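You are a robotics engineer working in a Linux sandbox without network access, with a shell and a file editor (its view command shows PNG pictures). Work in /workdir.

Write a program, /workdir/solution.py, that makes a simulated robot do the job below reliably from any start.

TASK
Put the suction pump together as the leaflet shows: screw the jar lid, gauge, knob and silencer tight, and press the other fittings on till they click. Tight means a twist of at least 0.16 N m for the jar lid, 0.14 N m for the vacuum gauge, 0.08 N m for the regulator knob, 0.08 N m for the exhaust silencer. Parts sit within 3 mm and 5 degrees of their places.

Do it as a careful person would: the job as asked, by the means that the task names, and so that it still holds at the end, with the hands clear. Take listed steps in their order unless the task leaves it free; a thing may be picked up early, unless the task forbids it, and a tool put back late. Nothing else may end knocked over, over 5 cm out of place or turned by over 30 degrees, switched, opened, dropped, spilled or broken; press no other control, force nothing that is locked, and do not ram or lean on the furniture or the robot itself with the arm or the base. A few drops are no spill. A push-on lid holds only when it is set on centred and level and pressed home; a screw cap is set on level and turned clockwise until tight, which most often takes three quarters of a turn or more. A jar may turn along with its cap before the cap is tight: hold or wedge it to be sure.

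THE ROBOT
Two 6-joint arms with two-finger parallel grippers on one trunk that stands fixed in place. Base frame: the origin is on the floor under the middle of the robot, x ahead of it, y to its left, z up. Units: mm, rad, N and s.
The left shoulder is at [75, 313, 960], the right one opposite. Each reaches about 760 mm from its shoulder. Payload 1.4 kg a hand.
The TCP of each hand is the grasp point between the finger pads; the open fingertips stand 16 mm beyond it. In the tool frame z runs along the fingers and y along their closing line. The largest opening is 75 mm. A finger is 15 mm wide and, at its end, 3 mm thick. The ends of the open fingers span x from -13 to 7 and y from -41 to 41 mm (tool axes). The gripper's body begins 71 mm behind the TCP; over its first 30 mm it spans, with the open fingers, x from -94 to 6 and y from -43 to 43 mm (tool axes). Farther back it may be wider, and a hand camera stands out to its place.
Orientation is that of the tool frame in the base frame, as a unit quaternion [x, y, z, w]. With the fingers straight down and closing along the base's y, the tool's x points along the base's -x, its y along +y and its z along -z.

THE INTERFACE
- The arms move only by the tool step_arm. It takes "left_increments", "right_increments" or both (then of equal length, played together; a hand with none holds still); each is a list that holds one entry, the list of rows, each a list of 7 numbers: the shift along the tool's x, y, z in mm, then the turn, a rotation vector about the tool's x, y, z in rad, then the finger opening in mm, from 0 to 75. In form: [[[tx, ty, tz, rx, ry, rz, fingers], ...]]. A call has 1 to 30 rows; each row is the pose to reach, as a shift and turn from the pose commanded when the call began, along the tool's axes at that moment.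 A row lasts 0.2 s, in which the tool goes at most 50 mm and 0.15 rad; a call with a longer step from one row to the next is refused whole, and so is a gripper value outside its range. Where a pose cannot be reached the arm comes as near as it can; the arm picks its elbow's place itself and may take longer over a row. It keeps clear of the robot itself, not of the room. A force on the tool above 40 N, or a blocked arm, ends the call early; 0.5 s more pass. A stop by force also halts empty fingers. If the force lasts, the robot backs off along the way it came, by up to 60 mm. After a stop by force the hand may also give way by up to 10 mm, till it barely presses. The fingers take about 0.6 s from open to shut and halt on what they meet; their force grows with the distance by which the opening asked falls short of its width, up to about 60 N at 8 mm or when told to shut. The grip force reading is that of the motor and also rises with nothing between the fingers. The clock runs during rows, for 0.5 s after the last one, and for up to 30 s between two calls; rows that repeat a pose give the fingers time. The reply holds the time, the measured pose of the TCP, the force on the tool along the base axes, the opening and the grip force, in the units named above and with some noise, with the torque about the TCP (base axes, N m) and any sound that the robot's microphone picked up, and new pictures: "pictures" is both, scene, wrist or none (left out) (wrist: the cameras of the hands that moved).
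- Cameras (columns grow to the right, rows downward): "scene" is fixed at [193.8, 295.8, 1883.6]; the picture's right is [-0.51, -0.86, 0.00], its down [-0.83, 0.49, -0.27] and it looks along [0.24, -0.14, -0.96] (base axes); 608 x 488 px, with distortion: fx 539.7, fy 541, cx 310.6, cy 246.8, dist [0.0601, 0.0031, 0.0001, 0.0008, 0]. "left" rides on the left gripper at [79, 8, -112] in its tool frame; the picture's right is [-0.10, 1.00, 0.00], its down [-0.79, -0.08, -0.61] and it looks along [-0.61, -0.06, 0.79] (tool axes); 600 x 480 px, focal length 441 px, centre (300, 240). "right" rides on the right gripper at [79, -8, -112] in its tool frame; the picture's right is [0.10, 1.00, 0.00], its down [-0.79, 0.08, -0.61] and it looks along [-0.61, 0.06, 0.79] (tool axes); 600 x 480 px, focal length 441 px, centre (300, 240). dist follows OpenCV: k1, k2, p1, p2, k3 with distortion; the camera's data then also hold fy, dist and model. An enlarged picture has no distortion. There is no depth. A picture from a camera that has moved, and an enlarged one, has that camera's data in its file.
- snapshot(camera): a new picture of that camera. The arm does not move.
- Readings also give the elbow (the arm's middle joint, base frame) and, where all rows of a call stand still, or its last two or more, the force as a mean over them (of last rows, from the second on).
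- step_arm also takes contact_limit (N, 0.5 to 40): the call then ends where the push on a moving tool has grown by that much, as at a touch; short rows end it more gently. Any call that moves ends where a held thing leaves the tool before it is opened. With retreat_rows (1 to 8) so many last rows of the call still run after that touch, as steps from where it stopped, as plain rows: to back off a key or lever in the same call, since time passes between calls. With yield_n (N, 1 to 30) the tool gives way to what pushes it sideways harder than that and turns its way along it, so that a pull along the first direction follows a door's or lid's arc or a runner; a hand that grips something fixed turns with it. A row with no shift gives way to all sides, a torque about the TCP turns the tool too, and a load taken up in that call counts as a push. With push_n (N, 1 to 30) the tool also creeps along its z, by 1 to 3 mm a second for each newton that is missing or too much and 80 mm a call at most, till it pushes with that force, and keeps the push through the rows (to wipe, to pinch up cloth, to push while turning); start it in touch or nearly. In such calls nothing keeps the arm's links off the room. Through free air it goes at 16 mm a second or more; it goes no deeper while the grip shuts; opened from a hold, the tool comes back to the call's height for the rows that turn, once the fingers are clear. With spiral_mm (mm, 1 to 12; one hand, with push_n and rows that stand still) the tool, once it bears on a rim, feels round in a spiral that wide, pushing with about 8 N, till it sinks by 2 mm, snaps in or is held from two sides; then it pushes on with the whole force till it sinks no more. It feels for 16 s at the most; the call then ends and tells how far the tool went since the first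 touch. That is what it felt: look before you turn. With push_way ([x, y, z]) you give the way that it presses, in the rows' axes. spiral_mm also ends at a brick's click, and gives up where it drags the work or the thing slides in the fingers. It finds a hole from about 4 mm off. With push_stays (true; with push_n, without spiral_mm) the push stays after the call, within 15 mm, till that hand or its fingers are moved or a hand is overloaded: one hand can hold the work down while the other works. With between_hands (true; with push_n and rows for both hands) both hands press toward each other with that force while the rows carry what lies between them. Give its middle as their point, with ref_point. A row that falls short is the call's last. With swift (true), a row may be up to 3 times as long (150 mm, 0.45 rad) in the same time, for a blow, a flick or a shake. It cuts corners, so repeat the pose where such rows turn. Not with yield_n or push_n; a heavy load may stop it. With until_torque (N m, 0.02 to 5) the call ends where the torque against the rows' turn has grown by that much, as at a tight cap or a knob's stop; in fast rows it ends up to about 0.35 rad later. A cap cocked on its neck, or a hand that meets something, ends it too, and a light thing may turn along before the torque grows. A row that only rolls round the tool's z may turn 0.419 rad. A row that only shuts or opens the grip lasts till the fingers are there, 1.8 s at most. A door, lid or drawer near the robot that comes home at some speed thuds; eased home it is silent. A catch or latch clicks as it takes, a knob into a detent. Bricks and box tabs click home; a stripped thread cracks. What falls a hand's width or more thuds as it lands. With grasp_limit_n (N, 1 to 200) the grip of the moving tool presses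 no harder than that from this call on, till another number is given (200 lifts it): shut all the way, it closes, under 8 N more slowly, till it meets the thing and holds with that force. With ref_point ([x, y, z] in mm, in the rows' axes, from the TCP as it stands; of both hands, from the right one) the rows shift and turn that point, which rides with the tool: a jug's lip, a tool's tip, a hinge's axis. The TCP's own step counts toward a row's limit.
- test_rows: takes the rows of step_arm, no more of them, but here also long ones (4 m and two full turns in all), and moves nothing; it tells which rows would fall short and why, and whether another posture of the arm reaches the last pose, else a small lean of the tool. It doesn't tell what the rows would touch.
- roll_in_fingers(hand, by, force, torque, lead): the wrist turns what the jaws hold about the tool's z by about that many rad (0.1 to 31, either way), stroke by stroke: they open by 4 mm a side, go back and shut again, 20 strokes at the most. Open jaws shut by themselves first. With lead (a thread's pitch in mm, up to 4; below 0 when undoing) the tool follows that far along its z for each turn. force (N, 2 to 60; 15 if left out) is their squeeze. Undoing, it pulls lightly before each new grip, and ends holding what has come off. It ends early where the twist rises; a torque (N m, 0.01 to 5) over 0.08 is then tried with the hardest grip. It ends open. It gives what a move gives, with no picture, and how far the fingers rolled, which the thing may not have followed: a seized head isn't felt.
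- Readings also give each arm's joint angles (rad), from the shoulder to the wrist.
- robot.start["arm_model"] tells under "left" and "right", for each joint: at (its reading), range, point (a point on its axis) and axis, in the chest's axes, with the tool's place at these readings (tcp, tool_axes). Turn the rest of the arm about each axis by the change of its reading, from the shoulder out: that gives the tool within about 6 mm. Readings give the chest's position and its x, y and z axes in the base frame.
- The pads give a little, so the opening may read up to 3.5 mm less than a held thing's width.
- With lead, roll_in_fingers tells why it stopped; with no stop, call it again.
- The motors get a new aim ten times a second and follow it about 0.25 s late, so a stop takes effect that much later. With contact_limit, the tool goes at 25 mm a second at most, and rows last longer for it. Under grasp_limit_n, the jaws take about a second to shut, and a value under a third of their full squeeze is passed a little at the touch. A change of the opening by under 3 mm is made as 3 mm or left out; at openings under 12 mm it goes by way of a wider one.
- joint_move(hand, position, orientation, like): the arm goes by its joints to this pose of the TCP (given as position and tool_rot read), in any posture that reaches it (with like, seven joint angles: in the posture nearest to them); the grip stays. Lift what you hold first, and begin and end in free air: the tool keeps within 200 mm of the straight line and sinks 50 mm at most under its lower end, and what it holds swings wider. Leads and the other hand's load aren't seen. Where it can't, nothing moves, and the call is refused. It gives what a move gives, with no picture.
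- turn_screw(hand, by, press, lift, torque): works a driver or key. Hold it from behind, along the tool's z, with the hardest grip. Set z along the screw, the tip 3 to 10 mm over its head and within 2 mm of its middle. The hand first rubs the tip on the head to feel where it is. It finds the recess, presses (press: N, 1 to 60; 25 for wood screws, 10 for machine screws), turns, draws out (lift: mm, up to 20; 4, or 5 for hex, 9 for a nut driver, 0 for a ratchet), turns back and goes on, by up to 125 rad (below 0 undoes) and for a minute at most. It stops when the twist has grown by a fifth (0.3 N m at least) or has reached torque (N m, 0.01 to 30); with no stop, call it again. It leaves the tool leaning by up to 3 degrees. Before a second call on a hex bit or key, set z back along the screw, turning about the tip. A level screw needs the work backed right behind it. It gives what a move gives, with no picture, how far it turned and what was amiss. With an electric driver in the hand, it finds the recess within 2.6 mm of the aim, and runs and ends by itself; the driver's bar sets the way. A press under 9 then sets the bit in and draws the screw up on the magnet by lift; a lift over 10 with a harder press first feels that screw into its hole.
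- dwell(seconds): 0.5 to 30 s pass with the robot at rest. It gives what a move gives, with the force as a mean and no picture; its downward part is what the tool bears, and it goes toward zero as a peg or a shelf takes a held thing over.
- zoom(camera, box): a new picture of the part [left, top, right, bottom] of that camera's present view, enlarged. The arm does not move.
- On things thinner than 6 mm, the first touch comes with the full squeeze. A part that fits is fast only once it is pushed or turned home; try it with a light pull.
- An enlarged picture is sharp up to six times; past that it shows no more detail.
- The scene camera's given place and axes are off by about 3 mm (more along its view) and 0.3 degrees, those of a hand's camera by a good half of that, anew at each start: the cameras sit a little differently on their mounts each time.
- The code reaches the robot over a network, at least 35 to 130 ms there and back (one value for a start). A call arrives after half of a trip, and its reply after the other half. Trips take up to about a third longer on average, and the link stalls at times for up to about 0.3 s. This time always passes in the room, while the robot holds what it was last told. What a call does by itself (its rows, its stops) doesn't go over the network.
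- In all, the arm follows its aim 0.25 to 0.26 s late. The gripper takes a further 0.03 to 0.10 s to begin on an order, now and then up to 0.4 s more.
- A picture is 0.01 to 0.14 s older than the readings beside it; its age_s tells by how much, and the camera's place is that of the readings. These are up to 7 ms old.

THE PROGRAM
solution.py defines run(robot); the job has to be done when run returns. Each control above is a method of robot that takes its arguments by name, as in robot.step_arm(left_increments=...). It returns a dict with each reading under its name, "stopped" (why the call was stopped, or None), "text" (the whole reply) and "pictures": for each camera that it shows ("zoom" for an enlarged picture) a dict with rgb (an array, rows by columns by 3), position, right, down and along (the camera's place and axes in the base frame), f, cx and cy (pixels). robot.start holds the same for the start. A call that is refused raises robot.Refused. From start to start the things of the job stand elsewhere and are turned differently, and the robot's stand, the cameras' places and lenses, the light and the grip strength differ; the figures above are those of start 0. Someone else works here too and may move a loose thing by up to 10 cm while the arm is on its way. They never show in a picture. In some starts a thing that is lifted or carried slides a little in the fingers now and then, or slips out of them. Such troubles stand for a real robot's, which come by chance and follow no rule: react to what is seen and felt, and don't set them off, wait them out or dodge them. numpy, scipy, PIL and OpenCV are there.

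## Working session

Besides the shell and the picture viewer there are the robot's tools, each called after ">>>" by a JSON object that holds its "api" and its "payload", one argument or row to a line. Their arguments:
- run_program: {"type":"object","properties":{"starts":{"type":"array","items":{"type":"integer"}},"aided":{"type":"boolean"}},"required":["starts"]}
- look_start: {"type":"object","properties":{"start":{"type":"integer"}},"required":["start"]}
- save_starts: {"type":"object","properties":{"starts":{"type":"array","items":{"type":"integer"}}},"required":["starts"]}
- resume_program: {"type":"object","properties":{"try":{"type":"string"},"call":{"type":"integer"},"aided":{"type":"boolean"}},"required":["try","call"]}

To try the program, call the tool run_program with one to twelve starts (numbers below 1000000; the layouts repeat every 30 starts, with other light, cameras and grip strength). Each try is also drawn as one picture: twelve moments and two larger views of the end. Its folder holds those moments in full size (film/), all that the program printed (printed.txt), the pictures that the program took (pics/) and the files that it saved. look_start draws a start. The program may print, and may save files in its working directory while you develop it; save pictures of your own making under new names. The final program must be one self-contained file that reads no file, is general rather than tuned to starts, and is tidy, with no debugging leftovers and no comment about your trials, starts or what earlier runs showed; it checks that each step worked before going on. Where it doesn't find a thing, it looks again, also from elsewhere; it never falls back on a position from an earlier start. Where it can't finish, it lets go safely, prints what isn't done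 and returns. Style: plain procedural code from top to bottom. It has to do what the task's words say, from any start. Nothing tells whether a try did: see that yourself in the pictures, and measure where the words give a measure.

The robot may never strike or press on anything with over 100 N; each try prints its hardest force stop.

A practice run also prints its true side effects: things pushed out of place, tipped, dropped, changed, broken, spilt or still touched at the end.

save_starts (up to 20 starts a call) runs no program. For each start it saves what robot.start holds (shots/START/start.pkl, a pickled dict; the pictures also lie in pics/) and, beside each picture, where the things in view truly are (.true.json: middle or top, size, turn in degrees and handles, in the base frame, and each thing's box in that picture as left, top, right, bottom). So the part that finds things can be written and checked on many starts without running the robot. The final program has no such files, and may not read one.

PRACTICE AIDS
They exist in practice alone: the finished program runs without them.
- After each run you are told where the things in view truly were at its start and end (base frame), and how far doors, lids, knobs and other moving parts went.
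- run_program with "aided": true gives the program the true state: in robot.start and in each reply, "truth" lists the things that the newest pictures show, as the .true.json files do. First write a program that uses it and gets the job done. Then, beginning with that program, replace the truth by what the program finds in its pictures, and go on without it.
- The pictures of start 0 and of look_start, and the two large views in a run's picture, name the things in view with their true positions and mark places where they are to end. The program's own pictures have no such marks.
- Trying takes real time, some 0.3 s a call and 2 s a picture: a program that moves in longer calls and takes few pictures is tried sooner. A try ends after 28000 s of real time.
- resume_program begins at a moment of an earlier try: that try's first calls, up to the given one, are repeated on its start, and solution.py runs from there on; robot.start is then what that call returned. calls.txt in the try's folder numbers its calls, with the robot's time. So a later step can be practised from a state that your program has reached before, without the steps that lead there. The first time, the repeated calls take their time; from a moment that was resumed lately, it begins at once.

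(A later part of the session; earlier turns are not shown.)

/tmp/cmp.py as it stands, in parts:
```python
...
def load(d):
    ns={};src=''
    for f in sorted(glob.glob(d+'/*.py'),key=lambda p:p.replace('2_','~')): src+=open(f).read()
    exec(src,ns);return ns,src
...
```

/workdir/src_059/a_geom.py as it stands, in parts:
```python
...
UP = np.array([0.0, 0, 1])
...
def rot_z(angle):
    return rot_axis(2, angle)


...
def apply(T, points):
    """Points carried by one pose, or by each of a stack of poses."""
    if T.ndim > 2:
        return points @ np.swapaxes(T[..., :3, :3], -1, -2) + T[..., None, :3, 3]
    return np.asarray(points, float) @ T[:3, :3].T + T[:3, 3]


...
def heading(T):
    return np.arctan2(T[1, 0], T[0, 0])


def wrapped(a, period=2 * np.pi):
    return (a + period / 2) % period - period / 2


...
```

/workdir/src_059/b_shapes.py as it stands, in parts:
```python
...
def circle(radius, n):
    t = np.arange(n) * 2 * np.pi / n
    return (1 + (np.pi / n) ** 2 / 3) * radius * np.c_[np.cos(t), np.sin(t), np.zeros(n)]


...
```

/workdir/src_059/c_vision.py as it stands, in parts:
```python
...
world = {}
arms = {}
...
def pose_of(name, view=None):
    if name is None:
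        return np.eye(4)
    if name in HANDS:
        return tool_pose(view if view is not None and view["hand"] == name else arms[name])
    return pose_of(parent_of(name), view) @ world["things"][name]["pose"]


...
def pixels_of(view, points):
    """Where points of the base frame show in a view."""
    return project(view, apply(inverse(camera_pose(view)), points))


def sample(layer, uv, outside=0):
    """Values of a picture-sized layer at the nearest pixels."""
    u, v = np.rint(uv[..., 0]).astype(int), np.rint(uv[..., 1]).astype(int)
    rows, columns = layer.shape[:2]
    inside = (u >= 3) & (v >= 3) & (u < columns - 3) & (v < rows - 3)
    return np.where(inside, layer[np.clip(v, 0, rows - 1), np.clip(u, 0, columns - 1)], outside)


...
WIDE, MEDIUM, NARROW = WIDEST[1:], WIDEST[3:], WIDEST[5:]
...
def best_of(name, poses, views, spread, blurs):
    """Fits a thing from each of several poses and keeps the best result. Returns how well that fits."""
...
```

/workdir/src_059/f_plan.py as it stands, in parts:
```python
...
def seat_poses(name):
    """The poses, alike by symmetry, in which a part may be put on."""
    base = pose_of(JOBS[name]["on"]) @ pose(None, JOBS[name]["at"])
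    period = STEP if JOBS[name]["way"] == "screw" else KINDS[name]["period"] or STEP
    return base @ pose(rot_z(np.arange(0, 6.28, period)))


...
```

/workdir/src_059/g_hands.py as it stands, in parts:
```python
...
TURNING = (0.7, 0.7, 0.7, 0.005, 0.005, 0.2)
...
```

```bash
cd /workdir && export OMP_NUM_THREADS=1 OPENBLAS_NUM_THREADS=1; sed -n '/^def sample/,/^def /p;/^def pixels_of/,/^def /p' src/c_vision.py | grep -v '^$'; cat > dev/lidt.py <<'E'
exec(open('/workdir/dev/h.py').read())
E={}
for p in sorted(glob.glob('/tmp/lid_*.pkl')):
    w,a,views,tr,end=pickle.load(open(p,'rb'));world.update(w);arms.update(a);name='lid'
    err=lambda n:np.degrees(wrapped(heading(pose_of(n))-heading(pose_of('pump'))-np.radians(tr['jar lid']['yaw']-tr['pump unit']['yaw'])))
    best_of(name, seat_poses(name), views, TURNING, NARROW)
    e=err('lid');T=pose_of('lid');angles=np.linspace(-.3,.3,201)
    for rad,z in ((4.5,38.5),(5.5,38.5),(6,36)):
        top=apply(T,np.vstack([circle(r,24) for r in np.linspace(1,rad,8)])+z*UP)
        oth=top+(rot_z(angles)@T[:3,:3]@(0,-20.3,0))[:,None]
        A=np.array([sample(v['image'][...,0],pixels_of(v,oth)) for v in views]);B=np.array([sample(v['image'][...,0],pixels_of(v,top)) for v in views])[:,None]
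        ssd=((A-B)**2).mean(-1);sad=np.abs(A-B).mean(-1)
        for k,c in dict(ssd=ssd,sad=sad,log=np.log(ssd+1),inv=-1/(sad+1),var=np.log((A-B).var(-1)+1)).items(): E.setdefault((rad,k),[]).append(e+np.degrees(angles[c.sum(0).argmin()]))
        if rad==5.5: print(p[-7:-4],'%.1f'%e,np.round(e+np.degrees(angles[ssd.argmin(1)]),1),end=' | ')
print()
for k,v in E.items(): print(k,'%.2f %.2f %.1f'%(np.mean(v),np.std(v),np.abs(v).max()),end=' | ')
E
python dev/lidt.py
```

```text
def pixels_of(view, points):
    """Where points of the base frame show in a view."""
    return project(view, apply(inverse(camera_pose(view)), points))
def sample(layer, uv, outside=0):
def sample(layer, uv, outside=0):
    """Values of a picture-sized layer at the nearest pixels."""
    u, v = np.rint(uv[..., 0]).astype(int), np.rint(uv[..., 1]).astype(int)
    rows, columns = layer.shape[:2]
    inside = (u >= 3) & (v >= 3) & (u < columns - 3) & (v < rows - 3)
    return np.where(inside, layer[np.clip(v, 0, rows - 1), np.clip(u, 0, columns - 1)], outside)
def make_view(hand, picture):
210 0.0 [-11.5  -4.  -17.2   8.6] | 211 -1.6 [-2.8 -1.4 -3.8 -4.2] | 212 -0.2 [ -8.3 -17.4 -17.4  -4. ] | 213 0.9 [ -2.4 -16.1  -0.3 -15.3] | 214 0.2 [-13.7 -16.1  15.7   1.8] | 217 -0.2 [ -9.2 -17.4  -5.4  -0.4] | 218 -1.6 [-13.2 -15.1  -1.9   2.4] | 219 1.0 [-14.3  -5.1   6.4   1. ] | 229 -1.7 [-17.4  -4.5  -0.2  -2.1] | 234 1.8 [ -5.7 -15.4  19.    2.3] | 245 -0.6 [-10.3  -1.5  -0.1   0.4] | 246 0.1 [ 4.4 -7.   1.1  1.8] | 250 -0.5 [-17.6  -0.1  -0.5   1.1] | 251 0.1 [-16.9   1.8  -0.2   8.9] | 252 0.5 [-10.  -16.7   0.8   2. ] | 253 0.2 [-10.8  -2.2  -0.7  -0.7] | 254 -1.2 [-10.  -15.3  -1.4  -1.2] | 255 1.5 [ -5.  -12.6  -0.6   2.7] | 256 0.7 [-12.7 -12.3  -1.   -1.3] | 257 -0.4 [-15.2  16.3   3.9   1.2] |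 
(4.5, 'ssd') -2.23 4.45 16.7 | (4.5, 'sad') -2.46 4.50 16.7 | (4.5, 'log') -2.32 4.43 15.1 | (4.5, 'inv') -5.13 5.99 16.3 | (4.5, 'var') -3.03 7.91 18.3 | (5.5, 'ssd') -2.46 4.05 16.7 | (5.5, 'sad') -2.43 3.75 14.1 | (5.5, 'log') -2.18 3.55 13.6 | (5.5, 'inv') -5.05 5.91 16.1 | (5.5, 'var') -2.43 3.94 17.0 | (6, 'ssd') -2.78 4.15 17.2 | (6, 'sad') -2.69 4.65 16.2 | (6, 'log') -2.77 4.95 17.2 | (6, 'inv') -3.62 5.37 15.1 | (6, 'var') -0.67 1.93 4.2 | 
```

```bash
cd /workdir && ls && ls runs | tail -15 && cmp solution.py final_061.py && wc -l solution.py && ls runs/061_start322 && cat runs/061_start322/printed.txt | tail -40
```

```text
data
dev
final_055.py
final_061.py
mont.py
pics
runs
shots
solution.py
src
src_047
src_050
src_053
src_054
src_056
src_059
src_pre_tidy
start0
v
061_start325
061_start326
061_start327
061_start328
061_start329
dry0_
dry11_
dry13_
dry1_
dry2_
dry3_
dry4_
dry7_
dry8_
dry9_
2681 solution.py
calls.txt
film
film.png
pics
printed.txt
solution.py
The pump is assembled.
```

```bash
cd /workdir && cat src/h_main.py
```

```text
# ---------------------------------------------------------------- the job


def check_ball(hand):
    """Looks down the cage for the red of the ball, also from farther away in case the hand shades it."""
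    mouth, here = seat_poses("ball")[0][:3, 3], arms[hand]["q"]
    for distances in ((180, 280), (280, 380), (180, 320)):
        goal = viewpoint(hand, mouth, distances, lambda q, sight: sight[:, 2] + 0.01 * np.linalg.norm(q - here, axis=1))
        if goal is not None:
            travel(hand, goal)
            view = look(hand)
            uv = pixels_of(view, mouth + np.vstack([circle(r, 16) for r in (3, 6, 8)]))
            if (sample(colour_features(view["image"])[..., 0], uv) > 0.12).mean() > 0.15:
                return True
    return False


def shows_on_seat(name, views):
    """Whether views show a part on its seat, and all the way down if neither a click nor a tight thread has told so."""
    noted, seat = dict(world["things"][name]), pose_of(name)
    share = best_of(name, [seat], views, SEATED, MEDIUM)
    miss = difference(pose_of(name), seat)
    world["things"][name] = noted
    if JOBS[name]["way"] == "screw" or clicked():
        return share > 0.17
    return share > 0.22 and length(miss[:3]) < 3 and length(miss[3:]) < 0.06


def inspect(name):
    """Pictures of a part on its seat from several sides; of the lid and the elbow they also tell how it is turned."""
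    views = look_round(middle_of(name), (200, 320))
    settle(views, None)
    if name == "lid":
        best_of(name, seat_poses(name), views, TURNING, NARROW)
        best_of(name, pose_of(name) @ pose(rot_z(np.array([-0.15, 0, 0.15]))), views, TURNING, NARROW * 4)
    if name == "elbow":
        best_of(name, seat_poses(name), views, TURNING, MEDIUM)
    if name in ("lid", "elbow"):
        put(name, pose(rot_z(heading(world["things"][name]["pose"])), JOBS[name]["at"]), JOBS[name]["on"])
    return views


def check_seat(hand, name):
    """Looks at a part that has been put on, from several sides if one won't do. Returns whether it sits well."""
    at_a_glance = name not in ("lid", "elbow", "wand") and shows_on_seat(name, [look(hand)])
    return at_a_glance or shows_on_seat(name, inspect(name))


def finish(name, hand):
    """Tightens, presses, tamps or swivels a part that is on its seat if it needs that, and checks it."""
    if JOBS[name]["way"] == "screw":
        hand = tighten(name)
    if JOBS[name]["way"] == "press" and not clicked():
        hand = press_again(name)
    if name == "gasket":
        hand = tamp(name)
    if not (check_ball(hand) if name == "ball" else check_seat(hand, name)):
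        lose(name)
        raise Setback("it isn't on its seat")
    askew = heading(world["things"][name]["pose"])
    if name == "elbow" and abs(askew) > 0.035:
        swivel(name, askew)
    else:
        world["fitted"].append(name)


def recover():
    """Brings both hands back into free air after a setback."""
    for hand in sorted(HANDS, key=lambda each: held_by(each) is not None):
        arm, name = arms[hand], held_by(hand)
        if arm["push"].any():
            bear(hand, 0)
        if not name and arm["grip"] < arm["opening"] - 3:
            set_grip(hand, min(arm["opening"] + 14, 75))
        if name and length(offset_of(name)) < JOBS[name]["entry"] + 10:
            lift(hand, 22)
        if arm_clearance(hand, true_joints(hand)) < 12:
            withdraw(hand)


def advance(name):
    """Takes a part one step further: finds it, picks it up, changes the grasp on it, puts it on or finishes it."""
    holder = parent_of(name)
    if "pump" in world["lost"]:
        search("pump")
    elif name not in world["things"] or name in world["lost"]:
        search(name)
    elif holder is None:
        pick(name)
    elif holder in HANDS:
        clear_away(OTHER[holder])
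        seat = None if world["change"] else best_seat(holder, name)
        if seat is None:
            change_grasp(holder, name)
        else:
            put_on(holder, name, seat)
    else:
        finish(name, min(HANDS, key=lambda hand: length(pose_of(hand)[:3, 3] - middle_of(name))))


def rest_hands():
    """Lays aside what the hands still hold, and takes them clear of the work."""
    for hand in HANDS * 3:
        if held_by(hand):
            attempt("making room", clear_away, OTHER[hand])
            if not attempt("laying aside", lay_aside, hand, held_by(hand)):
                attempt("backing off", recover)
    for hand in HANDS:
        attempt("parking", clear_away, hand)


def assemble(name):
    """Works at a part until it is fitted, can't be found or has had its share of attempts."""
    searches, world["doubted"] = 0, {}
    for _ in range(24):
        searches = 0 if name in world["things"] else searches + 1
        if name in world["fitted"] or searches > 2:
            return
        if not attempt(name, advance, name):
            attempt("backing off", recover)
            if name == "elbow":
                attempt("lid", inspect, "lid")
    rest_hands()


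def run(robot):
    begin(robot)
    if attempt("looking round", survey) or attempt("looking round again", survey):
        for _ in range(5):
            plan = None if all_seats_in_reach() else plan_towing()
            if not plan:
                break
            if not attempt("pump", tow_pump, *plan):
                attempt("backing off", recover)
            attempt("pump", search, "pump")
        for names in LEAFLET_STEPS:
            for name in names * 3:
                assemble(name)
            if not set(names) <= set(world["fitted"]):
                break
    rest_hands()
    missing = [name for name in PARTS if name not in world["fitted"]]
    print("Not fitted: " + ", ".join(missing) if missing else "The pump is assembled.")
```

View /workdir/runs/061_start322/film.png

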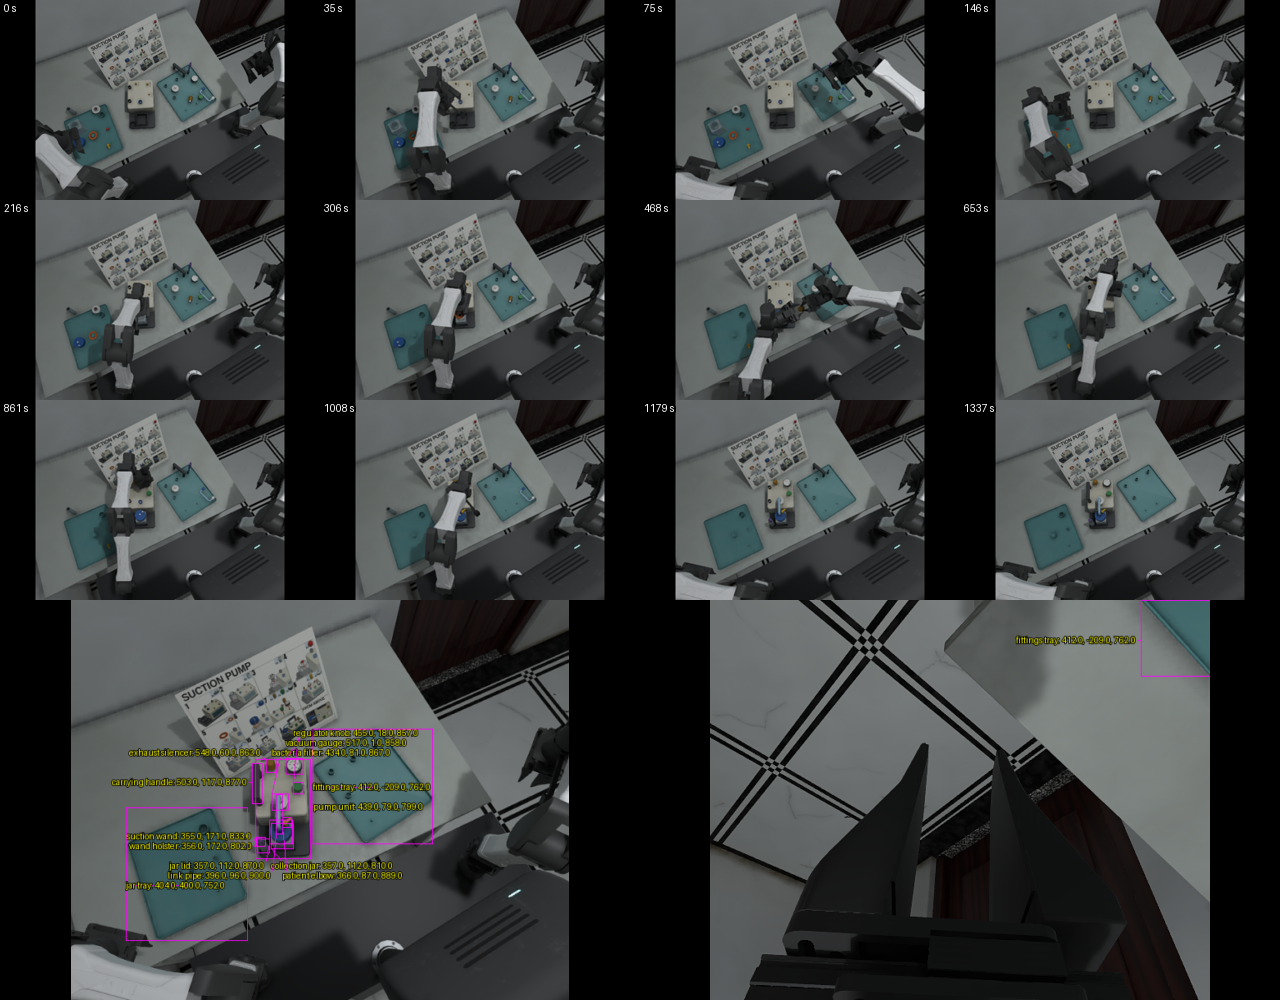

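```bash
cd /workdir && cat src/g_hands.py
```

```text
# ---------------------------------------------------------------- looking closely

IN_HAND = (1, 0.3, 1, 0.006, 0.008, 0.006)
SLID = (8, 0.5, 8, 0.03, 0.3, 0.03)
OFFERED = (5, 5, 5, 0.02, 0.02, 0.02)
UNTOUCHED = (3.5, 3.5, 0.3, 0.004, 0.004, 0.06)
SEATED = (1, 1, 3, 0.02, 0.02, 0.05)
TURNING = (0.7, 0.7, 0.7, 0.005, 0.005, 0.2)


def anchors():
    """The things whose places are sure, with how far each may still be off."""
    return {**dict.fromkeys(LANDMARKS, SETTLED), **dict.fromkeys(world["fitted"], FIXED)}


def refit(name, view):
    """Fits a held part to a view where it was, or as having slid or swung in the fingers if that is clearly better."""
    was, pivot = pose_of(name), pose_of(parent_of(name)) @ pose(None, PAD)
    near = best_of(name, [was], [view], IN_HAND, MEDIUM)
    trials = [(max(near + 0.08, KINDS[name]["proof"] - 0.05), world["things"][name])]
    for angle in [0] if name == "ball" else np.linspace(-0.6, 0.6, 7):
        share = best_of(name, [pivot @ pose(rot_y(angle)) @ inverse(pivot) @ was], [view], SLID, WIDE)
        slip = difference(pose_of(name) @ inverse(was) @ pivot, pivot)
        trials.append((share - length(slip * (0.006, 0.006, 0.006, 0.45, 0.45, 0.45)), world["things"][name]))
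    world["things"][name] = max(trials, key=lambda trial: trial[0])[1]


def doubt(name):
    """Calls for a search for a thing that doesn't show, unless one has just borne its place out."""
    place = middle_of(name)
    if length(world["doubted"].get(name, 0) - place) > 8:
        world["doubted"][name] = world["lost"][name] = place
        raise Setback(f"the {name} doesn't show where it was")


def look(hand):
    """Takes a picture, and corrects by it the pose of the arm and of what it holds."""
    view = snap(hand)
    if held_by(hand):
        refit(held_by(hand), view)
    pump = pose_of("pump")
    support = fit([view], anchors(), SCATTERED)
    shares, counts = np.array([support[name] for name in ["pump"] + world["fitted"]]).T
    if counts.sum() > 100 and shares @ counts < 0.2 * counts.sum():
        put("pump", pump)
        doubt("pump")
    arms[hand]["error"] = view["error"]
    return view


def look_round(place, distances=(260, 380)):
    """Pictures of whatever is at a place from several sides, by the hand that is busy or else the nearer one."""
    hand, views = min(HANDS, key=lambda each: 0 if held_by(each) else length(shoulder(each) - place)), []
    column = np.array([[(*place[:2], floor_height(place) + height, 5)] for height in range(30, 220, 10)])
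    point = column[np.argmax(clearance(column) > 0), 0, :3]
    clear_away(OTHER[hand])
    spread_fingers(hand, 75)
    for _ in range(4):
        look_from_elsewhere(hand, point, views, distances)
    return views


def settle(views, moved):
    """Fits views to the pump and the trays, finding anew any that has moved. Returns whether the pump shows well."""
    for name, (share, count) in fit(copies(views), dict.fromkeys(LANDMARKS, FIXED)).items():
        if name == moved or (count > 100 and share < 0.7 * KINDS[name]["proof"]):
            poses = [T for T in guesses(name, views)[:3]
                     if name == "pump" or length(difference(T, pose_of(name)) * (1, 1, 1, 0, 0, 100)) < 150]
            best_of(name, [pose_of(name)] + poses, views, STANDING, WIDEST)
    share, count = fit(views, anchors())["pump"]
    return share * count > KINDS["pump"]["proof"] * max(count, 300)


def find_again(name, views):
    """Searches views for a lost part, first at its seat. Returns whether it was found."""
    work, seat = JOBS[name], seat_poses(name)[0]
    put(name, seat)
    near = best_views(views, middle_of(name), 4)
    poses = [shifted(seat, work[height] * UP) for height in ("rest", "entry")]
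    if len(near) > 1 and best_of(name, poses, near, TUMBLED, WIDE[1:]) > KINDS[name]["proof"] + 0.08:
        if name == "gasket" and length(offset_of(name) * (1, 1, 0.4)) < 4:
            put(name, seat)
            pass_to(name, work["on"])
        if length(offset_of(name)[:2]) < 15:
            return True
    find_fallen(name, views)
    return name in world["things"]


def turns_up(name, views):
    pump_shows = settle(views, name)
    return find_again(name, views) if name in PARTS else pump_shows


def search(name):
    """Looks for a thing round its last place and then all over the table, each time also round a likely spot."""
    if name in PARTS:
        world["things"].pop(name, None)
    views, world["unseen top"] = [], TABLE_Z + (100 if name in PARTS else 190)
    try:
        for where in ("last place", "likely spot", "everywhere", "likely spot"):
            if where == "everywhere":
                for hand in HANDS:
                    clear_away(OTHER[hand])
                    views += scan(hand)
            elif name in world["lost"]:
                views += look_round(world["lost"].pop(name))
            else:
                continue
            if views and turns_up(name, views):
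                return
    finally:
        world["unseen top"] = TABLE_Z - 60


# ---------------------------------------------------------------- fine moves

LANDING = np.array([0.002, 0.004, 0.004, 0.003, 0.003, 0.003])


def trim(hand, goal, point, weights):
    """Brings the tool nearer to a goal pose with as few joints as will do, while friction holds the others."""
    arm, offset, stuck = arms[hand], pose(None, apply(inverse(goal), point)), np.zeros(6)
    weights = np.array(weights)
    for _ in range(4):
        here, before = tool_pose(arm), arm["q"]
        miss = weights * difference(goal @ offset, here @ offset)
        effects = weights[:, None] * jacobian(hand, true_joints(hand), offset[:3, 3])
        options = [(miss @ miss - 0.6, None)]
        for count in (1, 2, 3, 4):
            for joints in map(list, combinations(range(6), count)):
                step = np.zeros(6)
                step[joints] = np.linalg.lstsq(effects[:, joints], miss, rcond=None)[0]
                scatter = ((effects * LANDING)[:, joints] ** 2).sum() / 2
                options.append((((effects @ step - miss) ** 2).sum() + scatter, step))
        step = min(options, key=lambda option: option[0])[1]
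        if step is None:
            return
        lead = np.sign(step) * (1 + 0.25 * np.maximum(stuck * np.sign(step), 0))
        drive(hand, [holding(hand, before + step, lead)] * 2)
        stuck += np.sign(step) * (np.abs(arm["q"] - before) < 0.4 * np.abs(step))


def bear(hand, force):
    """Makes the arm, where it is, push down with a force."""
    arm = arms[hand]
    arm["push"] = -force * UP
    goal = holding(hand, arm["q"])
    drive(hand, np.vstack([np.linspace(arm["command"], goal, 4)[1:], goal]))


# ---------------------------------------------------------------- taking and letting go


def roomy_opening(T, name, width, slack):
    """The widest useful opening at which the fingers keep clear of other things."""
    openings = np.minimum(width + np.linspace(slack, 10, 4), 75)
    balls = np.array([carried(T, hand_balls(opening)) for opening in openings])
    gaps = clearance(balls + (0, 0, 9, 0), [name], 5) + clearance(balls, [name], 0)
    return float(openings[np.argmax(gaps + openings / 12)])


def approach(hand, name, index):
    """Brings the open hand to just short of a grasp, and looks."""
    goal, place = pose_of(name) @ grasps_of(name)[index], JOBS[name]["holds"][index[0]]
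    slack = 14 if parent_of(name) in HANDS else place["slack"]
    spread_fingers(hand, roomy_opening(goal, name, place["width"], slack))
    travel(hand, joints_at(hand, backed(goal)))
    return look(hand)


def take(hand, name, index):
    """Closes a hand, which has approached a part, on it; a little farther back if the fingers catch more than that."""
    arm, grasp, place = arms[hand], grasps_of(name)[index], JOBS[name]["holds"][index[0]]
    goal, wide = pose_of(name) @ grasp, arm["grip"]
    goal = backed(goal, np.clip(-0.5 - clearance(carried(goal, hand_balls(wide)), [name]), 0, SHALLOWER))
    glide(hand, [backed(goal, 30), goal])
    if length(difference(goal, tool_pose(arm))[:3]) > 12:
        raise Setback("something is in the hand's way")
    for back in (0, 2, 4):
        if back:
            set_grip(hand, wide)
        trim(hand, backed(goal, back), apply(goal, PAD), (0.6, 0.6, 1.2 if name == "ball" else 0.6, 20, 20, 20))
        held = inverse(tool_pose(arm)) @ pose_of(name)
        set_grip(hand, 0, JOBS[name]["squeeze"])
        if arm["opening"] < place["width"] + 2.4:
            break
    if not -5 < arm["opening"] - place["width"] < 2.4:
        raise Setback(f"the fingers closed to {arm['opening']:.0f} mm, which isn't its width")
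    centre = apply(held, place["frame"][:3, 3])
    across = np.rint(grasp[:3, 1]) if place["sides"] == list(ACROSS) else grasp[:3, 1]
    squared = pose(swing(held[:3, :3] @ across, np.array([0, 1.0, 0])), centre * (1, 0, 1))
    put(name, squared @ shifted(held, -centre), hand)
    arm["hold"] = place


def withdraw(hand):
    """Backs the hand off, or lifts it if it holds something, as far as it gains room by that."""
    T = tool_pose(arms[hand])
    ways = np.array([shifted(T, way * UP) if held_by(hand) else backed(T, way) for way in (60, 50, 40, 30, 15)])
    ways = ways[joint_room(hand, joints_at(hand, ways)) > -0.02]
    if len(ways):
        glide(hand, [ways[np.rint(arm_clearance(hand, joints_at(hand, ways)) / 4).argmax()]], 16, rest=2)


def let_go(hand, name, slack=20):
    set_grip(hand, roomy_opening(tool_pose(arms[hand]), name, arms[hand]["opening"] + 2, slack))
    withdraw(hand)


def offset_of(name):
    """Where a part is in relation to its seat."""
    return pose_of(name)[:3, 3] - seat_poses(name)[0][:3, 3]


def leave_on_seat(hand, name, T):
    """Lets go of a part that is in its seat, turned about as pose T is."""
    seat = min(seat_poses(name), key=lambda seat: length(difference(seat, T)[3:]))
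    put(name, shifted(seat, -46 * UP if name == "ball" else 0))
    pass_to(name, JOBS[name]["on"])
    world["lost"].pop(name, None)
    let_go(hand, name)


def lift(hand, height):
    """Lifts a held part by a height, and clear of its seat if it is in there; one that holds fast there is left."""
    name, T = held_by(hand), tool_pose(arms[hand])
    seated = length(offset_of(name)[:2]) < 15
    height = max(height, seated * (JOBS[name]["entry"] + 16 - offset_of(name)[2]))
    glide(hand, [shifted(T, height * UP)], rest=2)
    if seated and tool_pose(arms[hand])[2, 3] - T[2, 3] < 0.4 * height:
        bear(hand, 0)
        leave_on_seat(hand, name, pose_of(name))
        raise Setback("it holds fast in its seat")


def tray_comes_along(hand, name, T):
    """Whether a picture shows that a tray has risen with the part that was lifted from pose T."""
    tray = min(TRAYS, key=lambda tray: length(middle_of(tray) - T[:3, 3]))
    view, resting = snap(hand), pose_of(tray)
    stayed = best_of(tray, [resting], [view], OFFERED, MEDIUM)
    risen = best_of(tray, [pose_of(name) @ inverse(T) @ resting], [view], OFFERED, MEDIUM)
    put(tray, resting)
    return risen > stayed


def check_place(name, view):
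    """Corrects a loose part's pose by a view: by a little, or by more if that is clearly better."""
    was, place = pose_of(name), middle_of(name)
    far, T = best_of(name, [was], [view], RESTING, WIDE[1:]), pose_of(name)
    near = best_of(name, [was], [view], UNTOUCHED, SCATTERED)
    if max(near, far) < 0.7 * KINDS[name]["proof"]:
        put(name, was)
        doubt(name)
    elif far > near + 0.06:
        put(name, T)
    if length(middle_of(name) - place) > 8 + 2 * min(world["shifts"], 5):
        world["shifts"] += 1
        raise Setback("it has shifted")
    world["shifts"] = 0
    world["doubted"].pop(name, None)


def pick(name):
    """Picks a loose part up, after a last look at it."""
    hand, index, world["change"] = choose_grasp(name)
    clear_away(OTHER[hand])
    check_place(name, approach(hand, name, index))
    take(hand, name, index)
    T = pose_of(name)
    lift(hand, 45)
    if pose_of(name)[2, 3] - T[2, 3] < 38 and tray_comes_along(hand, name, T):
        glide(hand, [T @ grasp_on(name)], 8)
        put(name, T)
        let_go(hand, name)
        raise Setback("it has jammed in its tray")


def bring(hand, name, T):
    """Carries a part to pose T and looks at it there; what doesn't show in the fingers as it should is laid aside."""
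    travel(hand, joints_at(hand, T @ grasp_on(name)))
    share, count = fit([look(hand)], {name: FIXED}, (1,), steady=True)[name]
    if count > 20 and share < 0.06:
        lay_aside(hand, name)
        lose(name)
        raise Setback("it doesn't show in the fingers")


def check_offer(name, view):
    """Corrects the pose of a part that is held out by the other hand's view: as having swivelled, if that is clear."""
    was, pivot = pose_of(name), pose(None, arms[parent_of(name)]["hold"]["frame"][:3, 3])
    swivelled = was @ pivot @ pose(rot_z(np.array([-0.25, 0.25]))) @ inverse(pivot)
    share, noted = best_of(name, swivelled, [view], OFFERED, WIDE), world["things"][name]
    if share > best_of(name, [was], [view], OFFERED, WIDE) + 0.07:
        world["things"][name] = noted


def hand_over(hand, name, index, T):
    """Holds a part out at pose T, where the other hand takes it with a grasp."""
    bring(hand, name, T)
    view = approach(OTHER[hand], name, index)
    held = dict(world["things"][name])
    check_offer(name, view)
    try:
        take(OTHER[hand], name, index)
    except Setback:
        world["things"][name] = held
        raise
    let_go(hand, name, 10)


def set_down(hand, name, T):
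    """Sets a held part down at pose T."""
    travel(hand, joints_at(hand, shifted(T, 35 * UP) @ grasp_on(name)))
    look(hand)
    goal = T @ grasp_on(name)
    glide(hand, [shifted(goal, 8 * UP)], rest=0)
    glide(hand, [shifted(goal, -2 * UP)], 4)
    put(name, resting_pose(name, T[:3, :3], middle_of(name)))
    let_go(hand, name)


def change_grasp(hand, name):
    """Passes a part that can't be fitted as it is held to the other hand, or stands it where it can be taken anew."""
    for seats, way in product(seat_choices(name), sorted(CHANGES, key=lambda way: way != world["change"])):
        plan = plan_change(way, hand, name, grasp_on(name), arms[hand]["hold"]["width"], seats)
        if plan:
            world["change"] = None
            index, T = plan
            return set_down(hand, name, T) if index is None else hand_over(hand, name, index, T)
    lay_aside(hand, name)


def lay_aside(hand, name):
    """Lays a held part on a free place: so that it rests there, or else with the hand coming straight down."""
    grasp = grasp_on(name)
    for R in ways_to_rest(name, grasp) + [DOWN @ grasp[:3, :3].T]:
        T = plan_setting_down(hand, name, grasp, arms[hand]["opening"], R)
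        if T is not None:
            return set_down(hand, name, T)
    raise Setback("there is no free place for it")


def tow_pump(hand, index, way):
    """Pulls the pump a little nearer by one of its sockets or studs."""
    clear_away(OTHER[hand])
    approach(hand, "pump", index)
    T = pose_of("pump")
    take(hand, "pump", index)
    put("pump", T)
    world["lost"]["pump"] = middle_of("pump")
    begun, hinges, _ = chain(hand, true_joints(hand))
    arms[hand]["push"] = 20 * unit(hinges[3] - begun[:3, 3])
    glide(hand, [shifted(tool_pose(arms[hand]), 1.15 * way)], 3)
    bear(hand, 0)
    put("pump", shifted(T, (forward(hand, true_joints(hand)) - begun)[:3, 3] * (1, 1, 0)))
    let_go(hand, "pump")


# ---------------------------------------------------------------- putting on

TIGHT = 0.3  # The growth of torque (N m) that means a tight thread.
TWIST = 1250  # The squeeze times width (N mm) under which the pads slip at about twice that torque.


def tool_over(name, seat, height, yaw=0.0):
    return shifted(seat_poses(name)[seat], height * UP) @ pose(rot_z(yaw)) @ grasp_on(name)


def clicked():
    return "snap" in world["heard"]


def lower(hand, name, seat, height, aside, pace):
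    """Lets a held part down to a height over its seat, with a little twist to and fro if a sliding fit sticks."""
    glide(hand, [shifted(tool_over(name, seat, height), aside)], pace)
    if JOBS[name]["way"] == "set" and offset_of(name)[2] > height + 8:
        glide(hand, [shifted(tool_over(name, seat, height, yaw), aside) for yaw in (0.07, -0.07, 0)], 5)


def lead_in(hand, name, seat, aside):
    """Holds a part just over its seat, looks, and lets it down gently. Returns whether it went in."""
    way, entry, rest = (JOBS[name][key] for key in ("way", "entry", "rest"))
    glide(hand, [tool_over(name, seat, entry + 16), tool_over(name, seat, entry + 5)], rest=2)
    look(hand)
    keyed = KINDS[name]["period"] and way != "screw"
    goal = shifted(tool_over(name, seat, entry + 5), aside)
    trim(hand, goal, pose_of(name)[:3, 3], (1.3, 1.3, 0.2, 35, 35, 55 if keyed else 1))
    if way == "set":
        lower(hand, name, seat, entry - 16, aside, 4)
        if offset_of(name)[2] > entry - 5:
            return False
    lower(hand, name, seat, rest - 4, aside, 7 if way == "set" else 4)
    return length(offset_of(name)[:2]) < 8 and offset_of(name)[2] < max(entry + 1, rest + 2)


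def push_down(hand, forces, done):
    """Pushes down harder and harder, until that is done or the arm no longer bears up."""
    for force in np.unique(np.minimum(forces, hardest_push(hand, true_joints(hand)))):
        bear(hand, force)
        if done() or not 0.5 * force - 5 < arms[hand]["force"][2] < 33:
            break
    bear(hand, 0)


def press_home(hand, name):
    """Pushes a held part down till it clicks or is at the bottom of its seat. Returns whether it went home."""
    if JOBS[name]["way"] == "set":
        push_down(hand, (11, 19, 28), lambda: offset_of(name)[2] < 1)
        return abs(offset_of(name)[2]) < 4
    if not clicked():
        set_grip(hand, 0)
        push_down(hand, (7, 14, 20, 25, 30, 34, 38), clicked)
    return clicked()


def press_again(name):
    """Takes a new grasp on a part that sticks on its seat and presses it home. Returns the hand that did so."""
    hand, index = plan_pressing(name)
    seat = pose_of(name)
    clear_away(OTHER[hand])
    best_of(name, [shifted(seat, 4 * UP)], [approach(hand, name, index)], SEATED, MEDIUM)
    take(hand, name, index)
    try:
        press_home(hand, name)
    finally:
        leave_on_seat(hand, name, seat)
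    return hand


def tamp(name):
    """Presses a ring that lies on its seat home with the tips of half-open fingers. Returns the hand that did so."""
    hand, grasp = plan_tamping(name, 36)
    clear_away(OTHER[hand])
    spread_fingers(hand, 36)
    travel(hand, joints_at(hand, shifted(pose_of(name) @ grasp, 26 * UP)))
    look(hand)
    T = pose_of(name) @ grasp
    trim(hand, shifted(T, 22 * UP), apply(T, PAD), (0.8, 0.8, 0.2, 10, 10, 1))
    glide(hand, [shifted(T, 3 * UP)], 4)
    for force in (12, 20, 28, 0):
        bear(hand, min(force, hardest_push(hand, true_joints(hand))))
    withdraw(hand)
    return hand


def turn(hand, name, T, angles, pace, rest=0, **options):
    """Takes the tool round a seat, by angles counted clockwise from pose T. Returns whether torque stopped it."""
    centre = pose(None, seat_poses(name)[0][:3, 3])
    poses = centre @ pose(rot_z(-angles)) @ inverse(centre) @ T
    return drive(hand, commands_along(hand, joints_at(hand, poses), pace, rest), **options)


def grip_anew(hand, name):
    """Opens the fingers so that a part in its seat can right itself, and closes them again."""
    T = pose_of(name)
    set_grip(hand, min(arms[hand]["opening"] + 8, 75))
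    set_grip(hand, 0, JOBS[name]["squeeze"])
    put(name, pose(swing(T[:3, 2], UP) @ T[:3, :3], T[:3, 3]))
    pass_to(name, hand)


def start_thread(hand, name, seat):
    """Turns a part on to its thread under a light push. Returns whether it then withstands a light pull."""
    arm, T = arms[hand], shifted(tool_over(name, seat, 0), offset_of(name))
    costs = pose_costs(hand, seat_poses(name) @ grasp_on(name), arm["opening"], [name], 2)
    arm["push"] = -4 * UP
    turn(hand, name, T, np.linspace(0.05, STEP * np.clip(stroke_lengths(costs)[seat], 1, 3), 8), 25, until_torque=TIGHT)
    arm["push"] = 0 * UP
    if JOBS[name]["on"] == "pump":
        T = tool_pose(arm)
        glide(hand, [shifted(T, 9 * UP)], 5)
        if tool_pose(arm)[2, 3] - T[2, 3] > 5:
            return False
    bear(hand, 0)
    return True


def insert(hand, name, seat):
    """Lets a part into its seat and presses it home or starts its thread; if that fails, again a little to the side."""
    way = JOBS[name]["way"]
    for k in range(5):
        aside = rot_z(2.4 * k) @ (np.sqrt(max(k - 1, 0)), 0, 0)
        if lead_in(hand, name, seat, aside) or clicked():
            if way == "screw" and k > 0 and offset_of(name)[2] < JOBS[name]["rest"] + 2:
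                grip_anew(hand, name)
            if name == "wand" and offset_of(name)[2] < 9:
                return trim(hand, tool_over(name, seat, 2), pose_of(name)[:3, 3], (1, 1, 0.5, 50, 50, 1))
            if way == "lay" or (start_thread(hand, name, seat) if way == "screw" else press_home(hand, name)):
                return
        if way == "screw" or k == 4:
            lift(hand, 22)
    world["change"] = "hand over"
    raise Setback("it doesn't go in")


def put_on(hand, name, seat):
    """Brings a held part to its seat, puts it in and lets go. One that has clicked or dropped in counts as put on."""
    work = JOBS[name]
    bring(hand, name, shifted(seat_poses(name)[seat], (work["entry"] + 22) * UP))
    world["heard"] = ""
    try:
        insert(hand, name, seat)
    except Setback:
        if not clicked() and (held_by(hand) or work["way"] in ("screw", "press")):
            raise
    leave_on_seat(hand, name, seat_poses(name)[seat])


def swivel(name, angle):
    """Turns a part that swivels on its seat clockwise by an angle."""
    hand, (place, lean, side), _ = plan_strokes(name)
    clear_away(OTHER[hand])
    approach(hand, name, (place, lean, side - 1))
    T = pose_of(name) @ grasps_of(name)[place, lean, side - 1]
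    glide(hand, [backed(T, 30), T])
    trim(hand, T, apply(T, PAD), (0.8, 0.8, 0.4, 20, 20, 20))
    set_grip(hand, 0, JOBS[name]["squeeze"])
    turn(hand, name, tool_pose(arms[hand]), np.array([angle]), 8, rest=2)
    let_go(hand, name)


def tighten(name):
    """Screws a started part down stroke by stroke, until two strokes running end at the torque of a tight thread."""
    hand, index, angle = plan_strokes(name)
    arm, width = arms[hand], JOBS[name]["holds"][0]["width"]
    clear_away(OTHER[hand])
    approach(hand, name, index)
    T, wide, stops = shifted(pose_of(name), 2.5 * UP) @ grasps_of(name)[index], min(width + 18, 75), 0
    glide(hand, [backed(T, 30), T])
    for _ in range(int(9 * 2 * np.pi / angle)):
        set_grip(hand, 0, TWIST / width)
        if abs(arm["opening"] - width) > 5:
            lose(name)
            raise Setback("it has come off its thread")
        stopped = turn(hand, name, T, np.linspace(0.05, angle, 30), 25 if stops else 42, until_torque=TIGHT)
        stops = stops + 1 if stopped else 0
        if stops == 2:
            let_go(hand, name)
            return hand
        set_grip(hand, wide)
        reached = angle / 2 - wrapped(heading(tool_pose(arm) @ inverse(T)) + angle / 2)
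        turn(hand, name, T, np.linspace(reached, 0, 30), 70, rest=1, swift=True)
    lose(name)
    raise Setback("it doesn't get tight")
```

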